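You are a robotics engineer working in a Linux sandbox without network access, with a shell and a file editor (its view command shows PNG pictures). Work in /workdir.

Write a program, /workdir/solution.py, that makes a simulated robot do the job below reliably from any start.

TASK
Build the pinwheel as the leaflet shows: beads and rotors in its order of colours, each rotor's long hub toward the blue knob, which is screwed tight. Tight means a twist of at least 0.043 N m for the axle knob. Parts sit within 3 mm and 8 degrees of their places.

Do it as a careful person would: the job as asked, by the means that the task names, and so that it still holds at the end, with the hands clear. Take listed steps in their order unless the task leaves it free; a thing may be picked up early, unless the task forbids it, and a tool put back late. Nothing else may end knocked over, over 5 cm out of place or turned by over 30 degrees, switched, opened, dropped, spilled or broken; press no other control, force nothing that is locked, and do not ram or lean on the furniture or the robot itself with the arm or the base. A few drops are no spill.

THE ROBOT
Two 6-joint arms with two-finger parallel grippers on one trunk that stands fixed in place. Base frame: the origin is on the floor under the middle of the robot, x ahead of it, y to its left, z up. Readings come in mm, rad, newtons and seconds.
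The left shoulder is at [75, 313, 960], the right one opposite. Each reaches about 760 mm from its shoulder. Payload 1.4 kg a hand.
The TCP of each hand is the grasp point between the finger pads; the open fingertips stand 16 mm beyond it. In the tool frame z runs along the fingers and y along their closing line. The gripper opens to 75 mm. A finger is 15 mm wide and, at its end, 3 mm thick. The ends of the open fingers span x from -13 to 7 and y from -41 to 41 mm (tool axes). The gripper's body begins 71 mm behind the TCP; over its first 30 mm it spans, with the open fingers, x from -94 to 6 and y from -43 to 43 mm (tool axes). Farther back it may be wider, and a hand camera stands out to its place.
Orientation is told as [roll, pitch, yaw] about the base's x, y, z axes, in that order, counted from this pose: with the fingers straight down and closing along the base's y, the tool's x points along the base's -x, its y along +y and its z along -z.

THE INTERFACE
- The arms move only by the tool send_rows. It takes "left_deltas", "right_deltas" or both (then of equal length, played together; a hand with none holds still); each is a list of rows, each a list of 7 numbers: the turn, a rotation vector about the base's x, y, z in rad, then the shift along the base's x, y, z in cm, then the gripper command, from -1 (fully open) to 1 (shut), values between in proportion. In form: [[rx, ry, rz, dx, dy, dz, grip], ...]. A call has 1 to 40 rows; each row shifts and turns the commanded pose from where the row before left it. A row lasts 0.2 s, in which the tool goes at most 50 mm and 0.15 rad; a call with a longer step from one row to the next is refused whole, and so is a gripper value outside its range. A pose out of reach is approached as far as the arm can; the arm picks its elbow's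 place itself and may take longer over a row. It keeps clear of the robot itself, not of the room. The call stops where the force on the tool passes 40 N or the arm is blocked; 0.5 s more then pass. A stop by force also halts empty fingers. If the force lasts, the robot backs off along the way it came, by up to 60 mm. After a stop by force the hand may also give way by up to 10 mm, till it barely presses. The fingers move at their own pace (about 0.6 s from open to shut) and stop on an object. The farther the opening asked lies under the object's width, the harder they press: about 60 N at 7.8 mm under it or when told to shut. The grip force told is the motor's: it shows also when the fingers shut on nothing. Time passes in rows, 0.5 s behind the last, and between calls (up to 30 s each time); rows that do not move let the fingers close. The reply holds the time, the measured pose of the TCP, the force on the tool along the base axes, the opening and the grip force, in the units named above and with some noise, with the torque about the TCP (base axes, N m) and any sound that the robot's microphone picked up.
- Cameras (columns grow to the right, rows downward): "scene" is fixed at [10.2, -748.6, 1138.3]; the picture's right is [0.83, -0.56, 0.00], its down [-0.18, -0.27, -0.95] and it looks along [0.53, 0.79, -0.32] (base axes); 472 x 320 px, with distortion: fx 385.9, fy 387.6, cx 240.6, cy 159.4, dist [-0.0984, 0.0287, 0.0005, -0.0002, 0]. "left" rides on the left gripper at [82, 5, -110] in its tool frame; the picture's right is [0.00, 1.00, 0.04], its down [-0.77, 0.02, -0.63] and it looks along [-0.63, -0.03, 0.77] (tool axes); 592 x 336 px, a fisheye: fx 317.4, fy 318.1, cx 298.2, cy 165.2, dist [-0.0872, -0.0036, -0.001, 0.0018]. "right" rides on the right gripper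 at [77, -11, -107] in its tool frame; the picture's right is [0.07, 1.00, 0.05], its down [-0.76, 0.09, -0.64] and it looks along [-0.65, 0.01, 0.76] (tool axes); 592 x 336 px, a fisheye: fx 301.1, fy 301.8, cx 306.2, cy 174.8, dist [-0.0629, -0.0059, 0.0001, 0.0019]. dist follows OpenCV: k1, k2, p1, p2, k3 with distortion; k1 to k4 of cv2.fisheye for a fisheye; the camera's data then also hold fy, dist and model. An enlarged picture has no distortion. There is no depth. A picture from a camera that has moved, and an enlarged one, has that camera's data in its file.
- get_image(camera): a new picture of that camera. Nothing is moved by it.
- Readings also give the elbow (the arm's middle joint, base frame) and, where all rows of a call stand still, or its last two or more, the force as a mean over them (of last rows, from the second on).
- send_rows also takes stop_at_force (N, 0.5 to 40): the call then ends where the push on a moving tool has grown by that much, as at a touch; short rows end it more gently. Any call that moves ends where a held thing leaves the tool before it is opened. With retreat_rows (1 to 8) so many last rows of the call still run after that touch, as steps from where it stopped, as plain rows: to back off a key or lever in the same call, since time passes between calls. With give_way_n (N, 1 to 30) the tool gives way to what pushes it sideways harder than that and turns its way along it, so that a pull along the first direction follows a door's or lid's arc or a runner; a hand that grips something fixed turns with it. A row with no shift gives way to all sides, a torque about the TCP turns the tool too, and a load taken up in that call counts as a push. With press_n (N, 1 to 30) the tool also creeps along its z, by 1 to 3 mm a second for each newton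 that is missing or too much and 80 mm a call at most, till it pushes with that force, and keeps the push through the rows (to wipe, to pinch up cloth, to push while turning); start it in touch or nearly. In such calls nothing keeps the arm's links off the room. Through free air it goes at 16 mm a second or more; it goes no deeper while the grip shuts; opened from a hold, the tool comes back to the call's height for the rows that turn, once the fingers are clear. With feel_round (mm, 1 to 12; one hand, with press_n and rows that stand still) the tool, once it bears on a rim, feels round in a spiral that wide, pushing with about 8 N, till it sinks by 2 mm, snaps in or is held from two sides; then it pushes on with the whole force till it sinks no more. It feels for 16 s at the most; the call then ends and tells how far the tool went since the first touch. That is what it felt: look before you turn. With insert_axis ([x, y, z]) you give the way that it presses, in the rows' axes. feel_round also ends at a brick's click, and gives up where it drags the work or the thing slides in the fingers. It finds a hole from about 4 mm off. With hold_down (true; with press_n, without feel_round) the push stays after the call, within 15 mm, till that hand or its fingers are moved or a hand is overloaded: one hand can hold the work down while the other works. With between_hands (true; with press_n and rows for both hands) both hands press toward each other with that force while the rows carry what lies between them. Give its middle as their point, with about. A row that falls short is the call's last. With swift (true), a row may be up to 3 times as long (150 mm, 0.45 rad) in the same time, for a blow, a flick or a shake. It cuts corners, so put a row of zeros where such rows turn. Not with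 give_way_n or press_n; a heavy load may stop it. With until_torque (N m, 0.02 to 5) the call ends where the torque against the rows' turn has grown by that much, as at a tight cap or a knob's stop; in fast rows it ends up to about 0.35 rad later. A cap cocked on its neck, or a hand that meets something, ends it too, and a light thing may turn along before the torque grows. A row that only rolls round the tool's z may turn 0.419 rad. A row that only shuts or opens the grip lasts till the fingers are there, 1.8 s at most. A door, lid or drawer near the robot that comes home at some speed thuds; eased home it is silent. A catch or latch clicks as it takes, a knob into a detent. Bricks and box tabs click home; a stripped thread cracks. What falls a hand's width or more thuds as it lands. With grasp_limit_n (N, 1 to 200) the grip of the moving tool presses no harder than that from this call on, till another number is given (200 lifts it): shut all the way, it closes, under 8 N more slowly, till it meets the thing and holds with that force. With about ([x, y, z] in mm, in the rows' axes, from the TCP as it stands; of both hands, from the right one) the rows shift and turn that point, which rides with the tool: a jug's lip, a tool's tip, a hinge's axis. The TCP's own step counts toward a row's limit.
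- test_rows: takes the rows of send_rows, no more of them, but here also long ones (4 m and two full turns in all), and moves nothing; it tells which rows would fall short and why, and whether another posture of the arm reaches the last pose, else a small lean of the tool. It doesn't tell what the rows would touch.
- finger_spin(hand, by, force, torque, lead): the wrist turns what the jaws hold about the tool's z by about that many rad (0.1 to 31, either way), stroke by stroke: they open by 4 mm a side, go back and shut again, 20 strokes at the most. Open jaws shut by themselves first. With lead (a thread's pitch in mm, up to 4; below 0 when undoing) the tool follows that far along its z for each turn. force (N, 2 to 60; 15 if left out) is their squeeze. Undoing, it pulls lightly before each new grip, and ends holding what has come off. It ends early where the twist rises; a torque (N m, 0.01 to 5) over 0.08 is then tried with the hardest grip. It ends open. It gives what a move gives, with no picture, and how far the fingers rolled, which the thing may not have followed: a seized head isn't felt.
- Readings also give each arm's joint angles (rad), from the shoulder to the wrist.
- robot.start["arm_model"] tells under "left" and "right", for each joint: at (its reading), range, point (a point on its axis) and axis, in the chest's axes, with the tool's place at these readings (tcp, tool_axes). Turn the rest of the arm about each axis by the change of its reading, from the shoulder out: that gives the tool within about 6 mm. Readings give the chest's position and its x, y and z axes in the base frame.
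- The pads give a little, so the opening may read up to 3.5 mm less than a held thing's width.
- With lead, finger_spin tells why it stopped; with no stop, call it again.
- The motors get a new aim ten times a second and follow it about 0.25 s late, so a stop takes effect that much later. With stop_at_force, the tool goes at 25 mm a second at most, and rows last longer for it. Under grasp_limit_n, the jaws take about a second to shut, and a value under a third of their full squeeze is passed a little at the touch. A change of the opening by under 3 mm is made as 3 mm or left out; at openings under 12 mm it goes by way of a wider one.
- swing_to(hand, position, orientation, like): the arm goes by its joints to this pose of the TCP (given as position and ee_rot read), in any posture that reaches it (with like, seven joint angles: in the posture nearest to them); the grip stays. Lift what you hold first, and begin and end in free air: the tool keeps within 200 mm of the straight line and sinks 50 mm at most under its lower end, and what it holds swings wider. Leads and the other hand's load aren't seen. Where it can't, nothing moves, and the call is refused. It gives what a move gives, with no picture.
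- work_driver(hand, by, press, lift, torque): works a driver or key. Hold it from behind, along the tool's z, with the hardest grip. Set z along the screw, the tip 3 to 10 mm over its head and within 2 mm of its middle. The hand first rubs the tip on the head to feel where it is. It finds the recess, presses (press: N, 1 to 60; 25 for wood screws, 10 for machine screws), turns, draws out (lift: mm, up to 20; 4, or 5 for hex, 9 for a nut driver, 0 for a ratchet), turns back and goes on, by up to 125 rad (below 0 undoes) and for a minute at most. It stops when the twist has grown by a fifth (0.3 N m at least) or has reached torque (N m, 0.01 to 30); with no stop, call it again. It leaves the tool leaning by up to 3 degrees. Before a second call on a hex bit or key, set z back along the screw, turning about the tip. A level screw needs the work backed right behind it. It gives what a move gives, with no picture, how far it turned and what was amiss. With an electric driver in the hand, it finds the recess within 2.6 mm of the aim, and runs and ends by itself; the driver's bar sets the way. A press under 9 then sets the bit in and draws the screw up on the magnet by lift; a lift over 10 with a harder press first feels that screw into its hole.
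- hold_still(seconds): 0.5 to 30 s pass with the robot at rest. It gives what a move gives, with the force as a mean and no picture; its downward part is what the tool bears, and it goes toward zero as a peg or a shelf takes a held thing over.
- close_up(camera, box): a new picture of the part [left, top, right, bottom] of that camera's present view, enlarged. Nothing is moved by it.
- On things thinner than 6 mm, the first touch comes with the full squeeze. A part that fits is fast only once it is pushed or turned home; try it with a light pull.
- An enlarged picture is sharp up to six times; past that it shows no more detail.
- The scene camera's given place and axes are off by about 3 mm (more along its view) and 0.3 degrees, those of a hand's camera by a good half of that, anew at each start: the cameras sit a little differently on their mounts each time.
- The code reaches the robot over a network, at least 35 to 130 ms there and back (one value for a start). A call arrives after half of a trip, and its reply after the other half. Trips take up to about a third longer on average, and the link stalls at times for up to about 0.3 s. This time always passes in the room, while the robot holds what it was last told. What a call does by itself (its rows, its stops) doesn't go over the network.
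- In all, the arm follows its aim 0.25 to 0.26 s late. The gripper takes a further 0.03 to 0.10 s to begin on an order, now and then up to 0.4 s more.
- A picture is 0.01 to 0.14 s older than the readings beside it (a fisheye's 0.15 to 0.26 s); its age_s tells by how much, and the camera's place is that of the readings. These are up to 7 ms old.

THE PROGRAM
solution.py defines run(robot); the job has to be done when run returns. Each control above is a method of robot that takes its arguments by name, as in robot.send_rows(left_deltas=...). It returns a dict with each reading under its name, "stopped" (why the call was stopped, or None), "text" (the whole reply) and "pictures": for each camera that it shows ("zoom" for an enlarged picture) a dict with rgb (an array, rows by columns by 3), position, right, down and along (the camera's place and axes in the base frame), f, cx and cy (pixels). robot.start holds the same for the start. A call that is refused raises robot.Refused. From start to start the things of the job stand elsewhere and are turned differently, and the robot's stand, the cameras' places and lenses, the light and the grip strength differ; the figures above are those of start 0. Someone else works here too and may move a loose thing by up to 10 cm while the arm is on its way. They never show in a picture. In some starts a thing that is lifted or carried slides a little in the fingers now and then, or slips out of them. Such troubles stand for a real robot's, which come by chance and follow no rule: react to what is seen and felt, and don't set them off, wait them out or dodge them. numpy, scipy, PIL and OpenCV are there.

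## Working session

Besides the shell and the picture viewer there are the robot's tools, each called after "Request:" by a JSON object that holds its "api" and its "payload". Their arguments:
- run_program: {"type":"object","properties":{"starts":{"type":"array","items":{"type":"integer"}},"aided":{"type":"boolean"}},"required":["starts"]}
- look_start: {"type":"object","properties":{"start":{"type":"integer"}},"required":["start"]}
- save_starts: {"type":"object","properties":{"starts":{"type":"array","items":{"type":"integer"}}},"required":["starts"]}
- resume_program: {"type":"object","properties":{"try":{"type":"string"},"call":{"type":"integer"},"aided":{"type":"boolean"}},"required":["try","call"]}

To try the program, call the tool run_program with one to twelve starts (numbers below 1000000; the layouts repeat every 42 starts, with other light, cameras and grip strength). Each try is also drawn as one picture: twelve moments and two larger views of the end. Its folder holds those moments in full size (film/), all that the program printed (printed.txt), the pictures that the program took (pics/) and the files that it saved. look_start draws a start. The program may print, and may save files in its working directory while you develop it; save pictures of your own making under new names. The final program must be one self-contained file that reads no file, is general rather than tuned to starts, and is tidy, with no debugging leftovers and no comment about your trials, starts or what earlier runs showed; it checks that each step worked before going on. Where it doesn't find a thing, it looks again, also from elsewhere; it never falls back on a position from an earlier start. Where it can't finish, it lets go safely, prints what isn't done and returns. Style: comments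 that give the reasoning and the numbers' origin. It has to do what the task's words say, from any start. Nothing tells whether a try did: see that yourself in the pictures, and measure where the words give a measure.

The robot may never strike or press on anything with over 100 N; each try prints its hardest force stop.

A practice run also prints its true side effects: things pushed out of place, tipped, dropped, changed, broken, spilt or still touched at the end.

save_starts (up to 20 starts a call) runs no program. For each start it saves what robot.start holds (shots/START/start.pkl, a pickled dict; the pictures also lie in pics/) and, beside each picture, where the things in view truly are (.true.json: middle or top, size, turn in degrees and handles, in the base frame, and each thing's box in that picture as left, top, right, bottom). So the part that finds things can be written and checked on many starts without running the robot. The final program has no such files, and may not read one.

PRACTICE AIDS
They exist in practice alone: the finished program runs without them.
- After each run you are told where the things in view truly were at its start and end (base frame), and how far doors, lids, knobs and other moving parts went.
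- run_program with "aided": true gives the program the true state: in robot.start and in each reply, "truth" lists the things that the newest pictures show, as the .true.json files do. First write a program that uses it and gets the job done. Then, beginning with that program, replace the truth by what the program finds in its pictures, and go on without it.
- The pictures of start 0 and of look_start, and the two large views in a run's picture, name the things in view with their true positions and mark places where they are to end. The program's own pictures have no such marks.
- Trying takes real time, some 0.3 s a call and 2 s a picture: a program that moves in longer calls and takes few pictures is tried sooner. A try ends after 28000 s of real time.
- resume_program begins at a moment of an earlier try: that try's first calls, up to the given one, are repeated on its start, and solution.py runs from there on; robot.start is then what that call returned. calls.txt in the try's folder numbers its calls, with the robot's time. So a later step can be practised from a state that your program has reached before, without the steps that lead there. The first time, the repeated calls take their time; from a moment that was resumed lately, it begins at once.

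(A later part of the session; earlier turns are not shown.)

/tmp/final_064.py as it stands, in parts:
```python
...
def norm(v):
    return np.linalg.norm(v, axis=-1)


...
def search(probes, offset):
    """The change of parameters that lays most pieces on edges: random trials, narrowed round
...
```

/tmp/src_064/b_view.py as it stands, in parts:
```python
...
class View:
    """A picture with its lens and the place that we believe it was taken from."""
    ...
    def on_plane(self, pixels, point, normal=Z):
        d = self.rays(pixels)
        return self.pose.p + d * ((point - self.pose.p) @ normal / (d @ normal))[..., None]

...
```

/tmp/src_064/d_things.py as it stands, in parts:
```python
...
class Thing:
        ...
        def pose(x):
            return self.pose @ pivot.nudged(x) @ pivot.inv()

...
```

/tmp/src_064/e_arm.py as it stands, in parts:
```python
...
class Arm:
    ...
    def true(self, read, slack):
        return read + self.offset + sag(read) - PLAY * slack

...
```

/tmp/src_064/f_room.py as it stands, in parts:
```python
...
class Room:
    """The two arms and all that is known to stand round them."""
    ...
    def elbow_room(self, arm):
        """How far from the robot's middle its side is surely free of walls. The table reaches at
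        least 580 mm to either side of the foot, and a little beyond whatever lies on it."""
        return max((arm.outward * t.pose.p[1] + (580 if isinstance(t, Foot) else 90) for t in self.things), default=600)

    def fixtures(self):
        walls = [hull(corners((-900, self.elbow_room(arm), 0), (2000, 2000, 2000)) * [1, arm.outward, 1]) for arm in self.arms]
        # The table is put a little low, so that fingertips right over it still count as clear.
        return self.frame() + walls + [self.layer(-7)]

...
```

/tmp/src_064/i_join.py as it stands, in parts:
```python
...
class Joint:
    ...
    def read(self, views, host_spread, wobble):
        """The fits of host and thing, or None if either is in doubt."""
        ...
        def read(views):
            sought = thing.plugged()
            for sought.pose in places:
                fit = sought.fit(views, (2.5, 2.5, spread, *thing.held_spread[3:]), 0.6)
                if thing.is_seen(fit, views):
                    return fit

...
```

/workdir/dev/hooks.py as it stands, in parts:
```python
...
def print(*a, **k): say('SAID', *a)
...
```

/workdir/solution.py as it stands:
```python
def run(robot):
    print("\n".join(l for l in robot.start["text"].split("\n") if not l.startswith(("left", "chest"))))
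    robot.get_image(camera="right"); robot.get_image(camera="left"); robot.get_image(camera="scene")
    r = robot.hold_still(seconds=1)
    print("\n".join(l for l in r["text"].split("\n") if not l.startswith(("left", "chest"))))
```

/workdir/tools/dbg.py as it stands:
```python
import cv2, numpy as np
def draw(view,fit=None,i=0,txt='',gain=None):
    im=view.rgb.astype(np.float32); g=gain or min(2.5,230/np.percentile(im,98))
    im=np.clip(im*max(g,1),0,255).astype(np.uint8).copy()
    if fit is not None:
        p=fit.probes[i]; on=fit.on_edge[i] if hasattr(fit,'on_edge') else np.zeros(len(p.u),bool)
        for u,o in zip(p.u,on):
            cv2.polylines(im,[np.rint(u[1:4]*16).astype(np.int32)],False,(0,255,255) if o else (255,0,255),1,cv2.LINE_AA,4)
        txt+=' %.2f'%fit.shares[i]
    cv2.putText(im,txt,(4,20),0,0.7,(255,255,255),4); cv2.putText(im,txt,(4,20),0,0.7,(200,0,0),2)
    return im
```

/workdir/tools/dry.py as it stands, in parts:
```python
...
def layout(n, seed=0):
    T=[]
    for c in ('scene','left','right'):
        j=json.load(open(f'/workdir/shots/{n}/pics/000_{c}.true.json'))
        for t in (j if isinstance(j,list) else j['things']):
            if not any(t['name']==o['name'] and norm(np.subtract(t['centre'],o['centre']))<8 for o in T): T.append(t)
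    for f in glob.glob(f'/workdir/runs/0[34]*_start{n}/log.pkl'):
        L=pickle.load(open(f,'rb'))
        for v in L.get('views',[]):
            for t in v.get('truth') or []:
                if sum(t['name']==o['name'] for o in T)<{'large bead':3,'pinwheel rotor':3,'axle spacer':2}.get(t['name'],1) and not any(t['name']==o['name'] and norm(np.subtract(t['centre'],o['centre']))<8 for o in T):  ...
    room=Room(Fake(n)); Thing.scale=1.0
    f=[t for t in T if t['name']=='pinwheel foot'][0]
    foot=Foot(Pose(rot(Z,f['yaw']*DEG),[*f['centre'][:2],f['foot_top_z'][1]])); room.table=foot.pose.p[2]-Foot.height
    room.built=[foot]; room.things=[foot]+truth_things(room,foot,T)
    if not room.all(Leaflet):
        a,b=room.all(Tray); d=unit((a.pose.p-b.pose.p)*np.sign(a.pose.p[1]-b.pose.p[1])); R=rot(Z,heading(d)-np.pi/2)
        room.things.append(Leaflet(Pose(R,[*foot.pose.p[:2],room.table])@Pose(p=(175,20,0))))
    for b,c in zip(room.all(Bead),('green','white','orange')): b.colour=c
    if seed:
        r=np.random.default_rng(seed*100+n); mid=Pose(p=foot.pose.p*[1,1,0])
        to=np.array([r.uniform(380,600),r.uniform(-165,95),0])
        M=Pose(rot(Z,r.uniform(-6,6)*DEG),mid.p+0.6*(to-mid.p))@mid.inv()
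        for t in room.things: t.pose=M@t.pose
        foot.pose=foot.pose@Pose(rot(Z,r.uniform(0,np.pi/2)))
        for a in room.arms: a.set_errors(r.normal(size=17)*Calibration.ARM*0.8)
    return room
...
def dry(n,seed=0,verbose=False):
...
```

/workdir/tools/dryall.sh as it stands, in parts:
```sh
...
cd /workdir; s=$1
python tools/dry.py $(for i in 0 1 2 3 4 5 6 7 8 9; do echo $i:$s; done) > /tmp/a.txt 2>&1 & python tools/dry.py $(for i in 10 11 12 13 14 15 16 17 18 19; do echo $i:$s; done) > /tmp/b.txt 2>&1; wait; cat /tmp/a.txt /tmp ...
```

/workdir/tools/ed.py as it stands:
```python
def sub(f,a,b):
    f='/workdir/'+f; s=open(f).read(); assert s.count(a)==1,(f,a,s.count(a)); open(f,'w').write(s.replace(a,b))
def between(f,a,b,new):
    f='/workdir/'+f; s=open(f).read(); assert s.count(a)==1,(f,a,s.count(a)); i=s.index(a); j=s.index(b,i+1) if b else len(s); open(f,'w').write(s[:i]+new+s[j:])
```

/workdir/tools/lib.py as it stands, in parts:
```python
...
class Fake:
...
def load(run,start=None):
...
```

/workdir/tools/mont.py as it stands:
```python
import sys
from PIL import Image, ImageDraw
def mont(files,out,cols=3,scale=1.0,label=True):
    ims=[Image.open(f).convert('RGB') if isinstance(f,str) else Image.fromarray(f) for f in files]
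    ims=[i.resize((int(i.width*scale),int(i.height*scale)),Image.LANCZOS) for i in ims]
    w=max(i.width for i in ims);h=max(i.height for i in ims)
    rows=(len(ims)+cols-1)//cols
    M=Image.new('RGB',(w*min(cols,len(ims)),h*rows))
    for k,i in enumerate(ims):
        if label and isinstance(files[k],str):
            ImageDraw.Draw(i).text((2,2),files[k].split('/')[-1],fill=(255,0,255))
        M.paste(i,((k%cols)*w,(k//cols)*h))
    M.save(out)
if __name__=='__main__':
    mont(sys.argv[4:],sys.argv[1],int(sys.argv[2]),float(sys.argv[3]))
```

Request:
{"api": "resume_program", "payload": {"try": "064_start22", "call": 352}}

```text
start 22: the program ran to its end; ended at 753 s after 4 calls; force stops 0; side effects: pinwheel spacer1 is still touched; picture: runs/068_start22/film.png
truly, at the start (base frame, mm): pinwheel foot middle [424.0, -143.0, 755.0], turned 15.0 degrees; square stick middle [443.0, 43.0, 758.0], turned 84.0 degrees; axle block middle [457.0, 110.0, 761.0], turned 91.0 degrees; pinwheel rotor middle [334.0, -319.0, 757.0], turned 70.0 degrees; large bead middle [649.0, 200.0, 754.0], turned 10.0 degrees; pinwheel rotor middle [223.0, -438.0, 757.0], turned -146.0 degrees; large bead middle [482.0, 200.0, 760.0], turned 103.0 degrees; pinwheel rotor middle [222.0, -275.0, 757.0], turned 6.0 degrees; large bead middle [309.0, 261.0, 754.0], turned 61.0 degrees; axle spacer middle [370.0, 221.0, 749.0], turned 125.0 degrees; axle spacer middle [336.0, 90.0, 749.0], turned 37.0 degrees; axle knob middle [472.0, -481.0, 746.0], turned -86.0 degrees; stick parts tray middle [449.0, 123.0, 750.0], turned -101.0 degrees; rotor tray middle [292.0, -372.0, 747.0], turned -102.0 degrees; pinwheel leaflet middle [692.0, -116.0, 872.0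], turned -96.0 degrees
truly, at the end (base frame, mm): pinwheel foot middle [424.0, -143.0, 755.0], turned 15.0 degrees; square stick middle [423.0, -144.0, 840.0], turned 15.0 degrees; axle block middle [371.0, -158.0, 929.0], turned -75.0 degrees; pinwheel rotor middle [334.0, -319.0, 757.0], turned 70.0 degrees; large bead middle [423.0, -145.0, 845.0], turned -75.0 degrees; pinwheel rotor middle [223.0, -438.0, 757.0], turned -146.0 degrees; large bead middle [423.0, -143.0, 815.0], turned 108.0 degrees; pinwheel rotor middle [222.0, -275.0, 757.0], turned 6.0 degrees; large bead middle [424.0, -143.0, 786.0], turned 31.0 degrees; axle spacer middle [370.0, 221.0, 749.0], turned 125.0 degrees; axle spacer middle [337.0, 88.0, 792.0], turned 35.0 degrees; axle knob middle [472.0, -481.0, 746.0], turned -86.0 degrees; stick parts tray middle [449.0, 123.0, 750.0], turned -101.0 degrees; pinwheel leaflet middle [692.0, -116.0, 872.0], turned -96.0 degrees
time_s: 750.8
right_position: [342.6, 85.5, 807.9]
right_ee_rot: [-0.061, 0.44, -0.831]
right_wrist_force: [3.7, 1.8, -1.6]
right_moment: [0.07, -0.02, -0.06]
right_gripper_width: 14.4
right_grip_force: 29.7
right_joint angles: [0.707, 1.033, 0.0, 1.108, 1.084, 1.134, 1.504]
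right_elbow: [248.0, -140.2, 1095.0]
right joints allow a turn about the tool's z of: [0.524, -3.665]
time_s: 752.8
right_position: [342.4, 85.3, 807.9]
right_ee_rot: [-0.063, 0.44, -0.831]
right_wrist_force: [2.7, 3.2, -2.6]
right_mean force: [4.06, 2.8, -1.9]
right_moment: [0.07, 0.02, -0.09]
right_gripper_width: 14.4
right_grip_force: 29.3
right_joint angles: [0.707, 1.033, 0.0, 1.108, 1.086, 1.134, 1.504]
right_elbow: [248.0, -140.2, 1095.0]
```

```bash
cd /workdir && cp /tmp/final_064.py solution.py; grep -l "slipped" runs/*/printed.txt | while read f; do echo "$f: $(grep -h 'slipped\|isn.t finished\|is built' $f | cut -c1-110 | tr '\n' '|')"; done; echo; grep -c thud runs/*/log.txt | grep -v ':0'; python - <<'EOF'
import glob,re,numpy as np
from collections import Counter
C=Counter();N=Counter()
for f in sorted(glob.glob('/workdir/runs/0[56]*/log.txt')):
    if int(f.split('/')[-2][:3])<54: continue
    cur=None
    for l in open(f):
        m=re.search(r'picked (\w+) (\w+) (\w+)',l)
        if m: cur=m.group(2); first=True; N[cur]+=1
        m=re.search(r'grasp \[(.*?)\] \[(.*?)\]',l)
        if m and cur and first:
            first=False
            a=np.array(m.group(1).split(),float); b=np.array(m.group(2).split(),float)
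            if np.linalg.norm(a)>5.5 or np.linalg.norm(b)>6: C[cur]+=1; print(f.split('/')[-2],cur,a,b)
print(C,N)
EOF
```

```text
runs/049_start44/printed.txt: [150  348] SAID the wooden stick slipped out of the fingers; starting that step afresh|[728 1767] SAID The pinwheel is built and its knob is tight.|
runs/050_start42/printed.txt: [1101 2109] SAID The pinwheel isn't finished: the right arm was stopped: stopped in row 25 (right hand): the f|[1102 2113] SAID The hands couldn't be taken clear: the yellow spacer slipped out of the fingers.|
runs/058_start259/printed.txt: [150  350] SAID the wooden stick slipped out of the fingers; starting that step afresh|[855 1932] SAID The pinwheel is built and its knob is tight.|
runs/059_start254/printed.txt: [561 1218] SAID the yellow spacer slipped out of the fingers; starting that step afresh|[819 1981] SAID The pinwheel is built and its knob is tight.|
runs/064_start22/printed.txt: the yellow spacer slipped out of the fingers; starting that step afresh|The pinwheel isn't finished: the yellow spacer is nowhere to be seen. Fitted so far: wooden stick, green bead,|
runs/064_start23/printed.txt: the blue knob slipped out of the fingers; starting that step afresh|The pinwheel isn't finished: the right arm was stopped: stopped in row 1 (right hand): the held thing left the|

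runs/042_start8/log.txt:1
runs/048_start45/log.txt:1
runs/048_start52/log.txt:1
runs/051_start102/log.txt:3
runs/053_start91/log.txt:1
runs/054_start91/log.txt:1
runs/058_start219/log.txt:1
runs/058_start223/log.txt:1
runs/058_start225/log.txt:1
055_start132 block [ 2.3 -5.1  3.1] [ 0.7 -1.   0.4]
055_start140 spacer [ 0.2  0.1 -1.6] [-0.1 -7.  -0. ]
055_start141 bead [ 4.7 -0.2  2.9] [ 0.2  1.8 -0.2]
056_start181 bead [ 15.5  -4.7 -18.7] [ 3.9  2.9 -5.6]
056_start185 bead [ 5.  -0.5  5.7] [ 0.4 -1.1 -0.3]
058_start219 bead [1.4 6.8 0.7] [ 0.  -0.2 -0. ]
058_start227 bead [ 6.  -0.6  6.5] [ 1.8  0.4 -1.3]
059_start260 bead [-6.7 -0.5  3. ] [ 0.1 -1.3 -0.1]
059_start261 stick [ 8.4  1.3 -4.6] [-0.1  0.8  0.1]
059_start261 bead [0.6 5.9 2.1] [ 0. -0. -0.]
060_start271 stick [ 3.2 -1.5 -4.4] [ 0.1  0.7 -0.2]
061_start302 stick [-0.6 -5.2  2.3] [-0.1 -0.4  0.2]
061_start303 stick [ 6.3  1.7 -3.6] [3.2 0.5 0.1]
061_start308 bead [ 9.  -0.4 14.3] [ 0.9  1.5 -0.5]
062_start345 bead [-2.1  4.7  2.4] [-0.1  0.1  0.1]
062_start345 bead [-0.2  6.6  2.4] [ 0.1 -0.5 -0.1]
062_start345 bead [1.  6.8 2.1] [ 0.  -0.2 -0. ]
063_start383 stick [-10.2  -0.2  23.4] [ -0.9 -10.   -0.8]
063_start387 stick [ 6.6  0.1 -1.9] [ 0.8  0.3 -0.5]
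063_start387 bead [ 3.2  7.7 -0.2] [ 0.1 -0.5 -0.1]
063_start387 bead [1.2 6.9 2.1] [ 0.2 -0.5 -0.3]
063_start390 rotor [ 1.9  0.2 -6.3] [-0.5  0.4 -0.3]
Counter({'bead': 13, 'stick': 6, 'block': 1, 'spacer': 1, 'rotor': 1}) Counter({'bead': 339, 'rotor': 339, 'spacer': 277, 'block': 167, 'stick': 148, 'knob': 124})
```

```bash
cd /workdir && python - <<'EOF'
import pickle,json
for n in range(32):
    s=pickle.load(open(f'shots/{n}/start.pkl','rb'))
    f=None
    for c in ('scene','left','right'):
        j=json.load(open(f'/workdir/shots/{n}/pics/000_{c}.true.json'))
        for t in (j if isinstance(j,list) else j['things']):
            if t['name']=='pinwheel foot': f=t['centre']
    print(n,f,s['left_position'],s['right_position'],[round(x) for x in s['pictures']['scene']['position']])
EOF
ls runs/064_start30/pics/*.png runs/064_start27/pics/*.png | tr '\n' ' '; python tools/mont.py /tmp/m1.png 2 1.1 shots/30/pics/000_left.png shots/27/pics/000_left.png shots/30/pics/000_scene.png shots/27/pics/000_scene.png shots/31/pics/000_left.png shots/31/pics/000_scene.png
```

```text
0 [577.0, -6.0, 760.0] [237.0, 488.5, 1005.8] [258.8, -86.0, 1025.1] [10, -749, 1138]
1 [411.0, -30.0, 757.0] [327.1, 224.9, 970.4] [320.6, -93.2, 970.8] [56, -862, 1250]
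2 [418.0, -98.0, 752.0] [304.4, 142.5, 964.7] [293.8, -158.5, 996.6] [251, -1038, 1079]
3 [527.0, -79.0, 762.0] [343.6, 199.0, 974.6] [300.9, -145.2, 974.8] [167, -894, 1151]
4 [524.0, 51.0, 759.0] [302.2, 257.2, 1011.8] [269.7, -56.7, 971.4] [311, -803, 1130]
5 [485.0, 85.0, 751.0] [353.1, 350.8, 964.9] [273.1, 13.5, 965.0] [291, -780, 1274]
6 [553.0, -158.0, 747.0] [315.9, 109.1, 960.7] [355.7, -171.6, 960.8] [70, -939, 1194]
7 [587.0, -46.0, 756.0] [310.2, 123.8, 969.4] [317.7, -102.5, 969.7] [206, -901, 1263]
8 [571.0, -159.0, 758.0] [283.7, 425.5, 968.7] [347.6, -191.1, 971.7] [-94, -913, 1108]
9 [560.0, -10.0, 756.0] [325.6, 222.8, 969.1] [268.9, -57.6, 969.1] [217, -1214, 1288]
10 [465.0, -66.0, 763.0] [313.5, 121.2, 975.6] [269.4, -447.4, 975.4] [42, -208, 1837]
11 [475.0, -106.0, 753.0] [319.7, 95.9, 966.0] [339.3, -201.8, 965.6] [72, -975, 1190]
12 [379.0, -117.0, 753.0] [267.1, 54.6, 1012.5] [287.1, -170.2, 1020.6] [-91, -1007, 1068]
13 [459.0, -72.0, 748.0] [346.0, 190.5, 960.7] [305.2, -136.2, 961.0] [-551, -671, 2216]
14 [399.0, -72.0, 749.0] [253.5, 102.1, 1010.1] [265.3, -62.4, 962.2] [130, -951, 1103]
15 [451.0, -118.0, 746.0] [323.2, 90.8, 959.1] [331.0, -214.7, 959.3] [-66, -359, 2095]
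16 [478.0, 0.0, 751.0] [348.8, 186.0, 964.3] [281.8, -429.4, 963.9] [171, -221, 1775]
17 [503.0, 67.0, 750.0] [295.0, 264.4, 962.6] [301.1, -386.1, 963.3] [143, -1165, 1180]
18 [512.0, 55.0, 753.0] [324.9, 225.6, 965.9] [294.5, -404.4, 962.8] [-446, -1290, 1449]
19 [461.0, 12.0, 762.0] [314.6, 242.3, 974.7] [262.7, -73.9, 975.1] [49, -864, 1127]
20 [497.0, 31.0, 760.0] [300.4, 258.1, 972.8] [267.5, -63.1, 1010.0] [188, -831, 1291]
21 [543.0, 85.0, 754.0] [326.9, 222.0, 966.7] [270.8, -42.7, 967.0] [162, -833, 1072]
22 [424.0, -143.0, 755.0] [265.8, 62.2, 968.5] [307.5, -130.3, 968.5] [-36, -996, 1081]
23 [459.0, -113.0, 753.0] [267.0, 54.7, 966.3] [289.3, -167.3, 989.4] [73, -451, 1821]
24 [551.0, -156.0, 762.0] [315.2, 115.4, 974.8] [303.3, -139.4, 1021.5] [131, -956, 1268]
25 [419.0, -35.0, 755.0] [334.8, 208.8, 968.3] [269.1, -52.7, 967.8] [252, -1258, 1288]
26 [445.0, -84.0, 752.0] [305.0, 136.1, 965.0] [305.0, -135.8, 986.9] [47, -806, 1152]
27 [532.0, -253.0, 755.0] [298.2, 394.6, 965.5] [334.1, -319.9, 968.0] [12, -1012, 1172]
28 [432.0, -93.0, 749.0] [325.9, 80.5, 961.9] [312.1, -242.1, 962.0] [82, -979, 1104]
29 [582.0, -90.0, 765.0] [302.3, 141.1, 978.8] [252.8, -101.9, 1016.9] [57, -934, 1141]
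30 [499.0, -291.0, 762.0] [309.0, 369.5, 974.5] [272.3, -343.5, 974.3] [93, -1098, 1178]
31 [465.0, -197.0, 753.0] [293.7, 404.6, 990.7] [307.5, -248.0, 965.7] [-193, -935, 1147]
runs/064_start27/pics/000_left.png runs/064_start27/pics/000_right.png runs/064_start27/pics/000_scene.png runs/064_start27/pics/005_left.png runs/064_start27/pics/006_zoom.png runs/064_start27/pics/007_zoom.png runs/064_start27/pics/008_zoom.png runs/064_start27/pics/010_left.png runs/064_start27/pics/012_zoom.png runs/064_start27/pics/016_right.png runs/064_start27/pics/017_zoom.png runs/064_start27/pics/022_zoom.png runs/064_start27/pics/024_zoom.png runs/064_start27/pics/027_zoom.png runs/064_start27/pics/029_zoom.png runs/064_start27/pics/032_zoom.png runs/064_start27/pics/035_zoom.png runs/064_start27/pics/037_zoom.png runs/064_start27/pics/041_zoom.png runs/064_start27/pics/044_zoom.png runs/064_start27/pics/046_zoom.png runs/064_start27/pics/049_zoom.png runs/064_start30/pics/000_left.png runs/064_start30/pics/000_right.png runs/064_start30/pics/000_scene.png runs/064_start30/pics/005_left.png runs/064_start30/pics/006_zoom.png runs/064_start30/pics/007_zoom.png runs/064_start30/pics/008_zoom.png runs/064_start30/pics/010_left.png runs/064_start30/pics/012_zoom.png runs/064_start30/pics/016_right.png runs/064_start30/pics/017_zoom.png 
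```

View /tmp/m1.png

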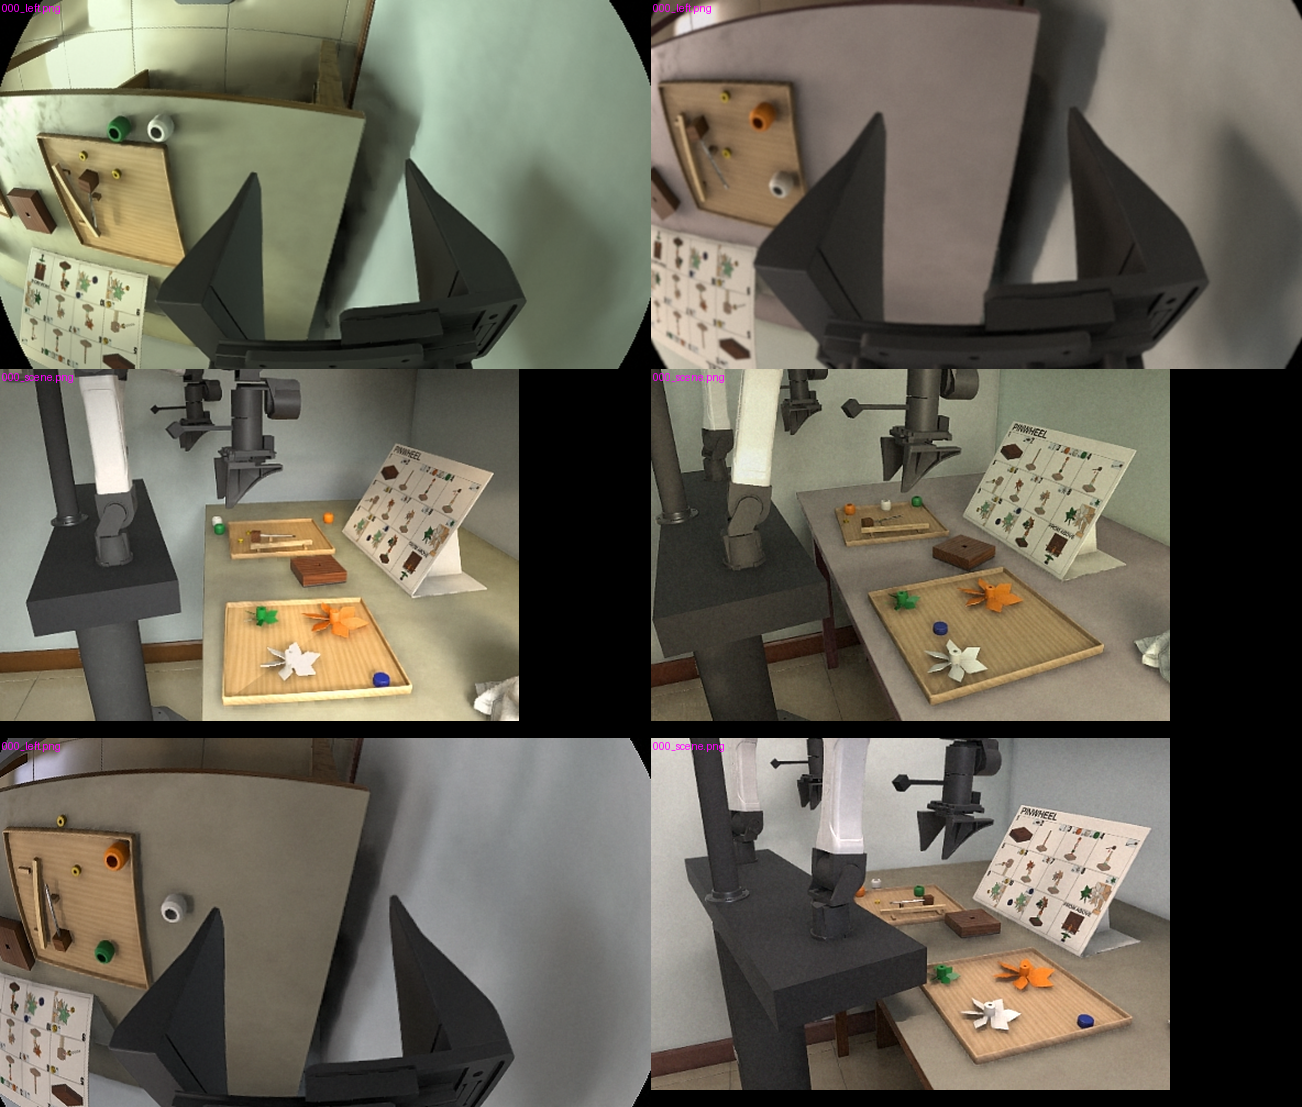

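```bash
cd /workdir && cat > /tmp/w.py <<'EOF'
exec(open('/workdir/tools/lib.py').read())
for n,tab,floor in ((30,[(365,113),(315,320)],[(372,5),(352,100)]),(27,[(1040-651,12),(995-651,280)],[]),(31,[(368,791-738),(305,1050-738)],[(362,742-738),(355,778-738)])):
    v=View(Fake(n).start['pictures']['left'])
    print(n,'table edge',v.on_plane(np.array(tab)/1.1,Z*742).round(), 'skirting', v.on_plane(np.array(floor)/1.1,Z*60).round() if floor else '')
for n,off,tab,floor in ((30,(0,369),[(205,505),(355,500)],[(5,655),(75,652),(200,648)]),(27,(651,369),[(797,492),(975,476)],[(655,690),(720,670)]),(31,(651,738),[(880,860),(985,848)],[(655,1020),(730,1003)])):
    v=View(Fake(n).start['pictures']['scene'])
    print(n,'scene table edge',v.on_plane((np.array(tab)-off)/1.1,Z*742).round(), 'skirting', v.on_plane((np.array(floor)-off)/1.1,Z*80).round())
EOF
python /tmp/w.py
```

```text
30 table edge [[366. 409. 742.]
 [841. 293. 742.]] skirting [[263. 519.  60.]
 [594. 434.  60.]]
27 table edge [[302. 454. 742.]
 [726. 415. 742.]] skirting 
31 table edge [[306. 464. 742.]
 [747. 361. 742.]] skirting [[334. 545.  60.]
 [447. 520.  60.]]
30 scene table edge [[372. 438. 742.]
 [942. 306. 742.]] skirting [[-523.  707.   80.]
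 [-219.  634.   80.]
 [ 316.  485.   80.]]
27 scene table edge [[307. 400. 742.]
 [946. 291. 742.]] skirting [[-287.  441.   80.]
 [ -56.  455.   80.]]
31 scene table edge [[ 643.  564.  742.]
 [1156.  504.  742.]] skirting [[-258.  985.   80.]
 [  49.  950.   80.]]
```

```bash
cd /workdir && cat > /tmp/e.py <<'EOF'
exec(open('/workdir/tools/ed.py').read())
between('src/f_room.py', '''        """How far from the robot's middle its side is surely''', '\n    def fixtures', '''        """How far from the robot's middle its side is surely free of walls: nearly as far as its own beam
        reaches, and as far as the table, which goes on for 580 mm beside the foot and a little beside all else."""
        return max([420] + [arm.outward * t.pose.p[1] + (580 if isinstance(t, Foot) else 90) for t in self.things]) if self.things else 600
''')
sub('src/f_room.py','''        return max([420] + [arm.outward * t.pose.p[1] + (580 if isinstance(t, Foot) else 90) for t in self.things]) if self.things else 600
''','''        table = (arm.outward * t.pose.p[1] + (580 if isinstance(t, Foot) else 90) for t in self.things)
        return max(420, max(table, default=600))
''')
sub('tools/dry.py',"    room=Room(Fake(n)); Thing.scale=1.0\n","""    if n==29: T.append(dict(name='rotor tray',centre=[582,-369,757],yaw=-79,size=[290,290,15],foot_top_z=[750,765]))
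    if n==30: T.append(dict(name='stick parts tray',centre=[498,-20,756],yaw=-102,size=[250,250,20],foot_top_z=[746,766]))
    room=Room(Fake(n)); Thing.scale=1.0
""")
sub('tools/dry.py',"r.uniform(380,600),r.uniform(-165,95),0]","r.uniform(340,640),r.uniform(-400,200),0]")
EOF
python /tmp/e.py; export OMP_NUM_THREADS=1 OPENBLAS_NUM_THREADS=1; (python tools/dry.py 27 30 31 22 23 20 > /tmp/a.txt 2>&1 & python tools/dry.py 21 24 25 26 28 29 > /tmp/b.txt 2>&1; wait); cut -c1-250 /tmp/a.txt /tmp/b.txt
```

```text
27 0 [ 532. -253.] ok 24s |sti r2.0 |bea r3.0 |bea r3.7 |bea l12.7 r2.8 |blo l1.0 r2.6 |spa l4.7 |rot r3.1 |rot r3.1 |rot r3.3 |spa l6.6 |kno r3.2 arc -65 70
30 0 [ 499. -291.] ok 27s |sti r2.3 |bea l3.5 r2.4 |bea r2.5 |bea r5.1 |blo r1.3 r3.4 |spa l5.0 |rot r4.1 |rot r4.0 |rot r3.8 |spa l5.0 |kno r4.6 arc -40 75
31 0 [ 465. -197.] ok 24s |sti r1.8 |bea r11.8 |bea r3.6 |bea r2.3 |blo r3.1 |spa r2.1 r3.5 |rot r2.7 |rot r2.8 |rot r3.0 |spa r4.2 |kno r4.1 arc -29 59
22 0 [ 424. -143.] ok 31s |sti r1.9 |bea l2.8 |bea l2.7 |bea r3.0 |blo r4.5 |spa l2.7 |rot r0.6 l2.7 |rot r0.7 l3.2 |rot r0.8 l2.4 |spa l4.1 |kno r1.2 l2.7 arc -50 90
23 0 [ 459. -113.] ok 23s |sti l1.7 |bea r2.7 |bea l3.2 |bea r3.4 |blo r2.5 |spa r4.8 |rot r2.5 |rot r2.4 |rot r2.8 |spa r3.9 |kno r3.4 arc -40 59
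20 0 [497.  31.] ok 29s |sti l1.4 |bea l2.3 |bea l2.5 |bea l2.4 |blo l0.9 r3.4 |spa l1.1 r3.1 |rot r2.5 |rot r2.3 |rot r2.6 |spa l1.5 r4.1 |kno r3.6 arc -45 70
the orange rotor isn't seen at the brown block; starting that step afresh
the white rotor isn't seen at the brown block; starting that step afresh
21 0 [543.  85.] ok 34s |sti l1.9 |bea l3.2 |bea l2.4 |bea l2.6 |blo l2.7 |spa l6.7 |rot r6.8 r0.8 l3.2 |rot r5.7 r0.8 l3.3 |rot l3.5 |spa l4.2 |kno r4.1 arc -55 75
24 0 [ 551. -156.] ok 23s |sti r2.1 |bea l8.8 r2.4 |bea r4.2 |bea l1.0 r2.4 |blo r3.7 |spa l4.0 |rot r4.4 |rot r4.4 |rot r4.0 |spa r5.4 |kno r4.2 arc -59 90
25 0 [419. -35.] ok 23s |sti l1.6 |bea l2.3 |bea l2.3 |bea l3.1 |blo r2.6 |spa r3.3 |rot r2.6 |rot r2.6 |rot r2.7 |spa l1.4 r4.1 |kno r7.5 arc -29 65
26 0 [445. -84.] ok 28s |sti l2.0 |bea l2.6 |bea l2.9 |bea l2.6 |blo l0.9 r2.3 |spa r4.4 |rot r3.2 |rot r3.1 |rot r3.1 |spa l11.1 l5.2 |kno r4.1 arc -50 65
28 0 [432. -93.] ok 32s |sti l2.1 |bea r2.5 |bea r2.5 |bea r3.0 |blo l2.6 |spa l3.1 |rot r0.6 l2.3 |rot r0.6 l2.9 |rot r1.0 l2.2 |spa l3.9 |kno r0.9 l2.7 arc -45 85
29 0 [582. -90.] ok 29s |sti l3.7 |bea r3.8 |bea l0.8 r2.7 |bea r2.9 |blo r6.8 |spa l3.1 |rot r0.8 l3.1 |rot r1.0 l3.0 |rot r0.9 l2.5 |spa l8.5 |kno r1.4 l2.7 arc -85 90
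```

```bash
cd /workdir && export OMP_NUM_THREADS=1 OPENBLAS_NUM_THREADS=1; (nohup python tools/dry.py $(for s in 1 2; do for i in 27 30 31 22 24 6 8 12 21 5 17 29 25 28 23 20; do echo $i:$s; done; done) > /tmp/v1.txt 2>&1 &) ; sleep 5; P=runs/064_start23/pics; python tools/mont.py /tmp/m2.png 3 0.7 $P/619_zoom.png $P/629_zoom.png $P/632_zoom.png
```

```text
(no output)
```

View /tmp/m2.png

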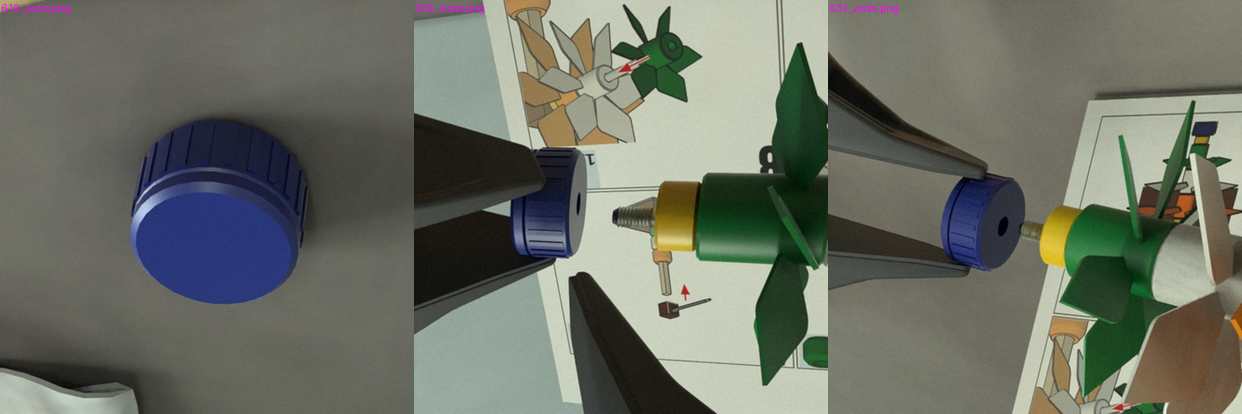

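```bash
cd /workdir; diff -rq src /tmp/src_064; cut -c1-230 /tmp/v1.txt
```

```text
Files src/f_room.py and /tmp/src_064/f_room.py differ
27 1 [ 428. -266.] ok 43s |sti r2.6 |bea r2.6 |bea r2.5 |bea r15.0 |blo r3.8 |spa l2.8 |rot r0.8 l2.8 |rot r0.7 l2.1 |rot r0.8 l2.1 |spa l4.0 |kno r0.8 l2.5 arc -55 115
no grip suits the green bead; starting that step afresh
no grip suits the green bead; starting that step afresh
no grip suits the green bead; starting that step afresh
no grip suits the green bead; starting that step afresh
no grip suits the green bead; starting that step afresh
no grip suits the green bead; starting that step afresh
no grip suits the green bead; starting that step afresh
no grip suits the green bead; starting that step afresh
30 1 [ 485. -328.] FAIL the green bead couldn't be fitted 3s |sti r3.0 |bea AGAIN AGAIN AGAIN AGAIN AGAIN AGAIN AGAIN AGAIN
31 1 [ 506. -102.] ok 35s |sti r2.0 |bea l11.3 r2.3 |bea l3.4 |bea r3.3 |blo r3.8 |spa r6.2 |rot r3.0 |rot r2.9 |rot r3.0 |spa r4.5 |kno r15.0 arc -25 55
no grip suits the green bead; starting that step afresh
no grip suits the green bead; starting that step afresh
no grip suits the green bead; starting that step afresh
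no grip suits the green bead; starting that step afresh
no grip suits the green bead; starting that step afresh
no grip suits the green bead; starting that step afresh
no grip suits the green bead; starting that step afresh
no grip suits the green bead; starting that step afresh
22 1 [ 522. -234.] FAIL the green bead couldn't be fitted 4s |sti r1.9 |bea AGAIN AGAIN AGAIN AGAIN AGAIN AGAIN AGAIN AGAIN
24 1 [566. -19.] ok 35s |sti l1.3 l2.2 |bea l10.1 |bea l2.8 |bea l2.9 |blo l3.6 r7.4 |spa r4.5 |rot r2.9 |rot r2.4 |rot r2.4 |spa r5.6 |kno r3.5 arc -45 75
no grip suits the green bead; starting that step afresh
no grip suits the green bead; starting that step afresh
no grip suits the green bead; starting that step afresh
no grip suits the green bead; starting that step afresh
no grip suits the green bead; starting that step afresh
no grip suits the green bead; starting that step afresh
no grip suits the green bead; starting that step afresh
no grip suits the green bead; starting that step afresh
6 1 [ 602. -289.] FAIL the green bead couldn't be fitted 4s |sti r1.8 r2.6 |bea AGAIN AGAIN AGAIN AGAIN AGAIN AGAIN AGAIN AGAIN
8 1 [586. -76.] ok 41s |sti r2.8 |bea l1.1 r2.6 |bea l1.1 r2.6 |bea l1.0 r3.0 |blo l0.9 r2.7 |spa l4.7 |rot r4.1 |rot r4.6 |rot r4.9 |spa l5.9 |kno r3.7 arc -55 95
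```

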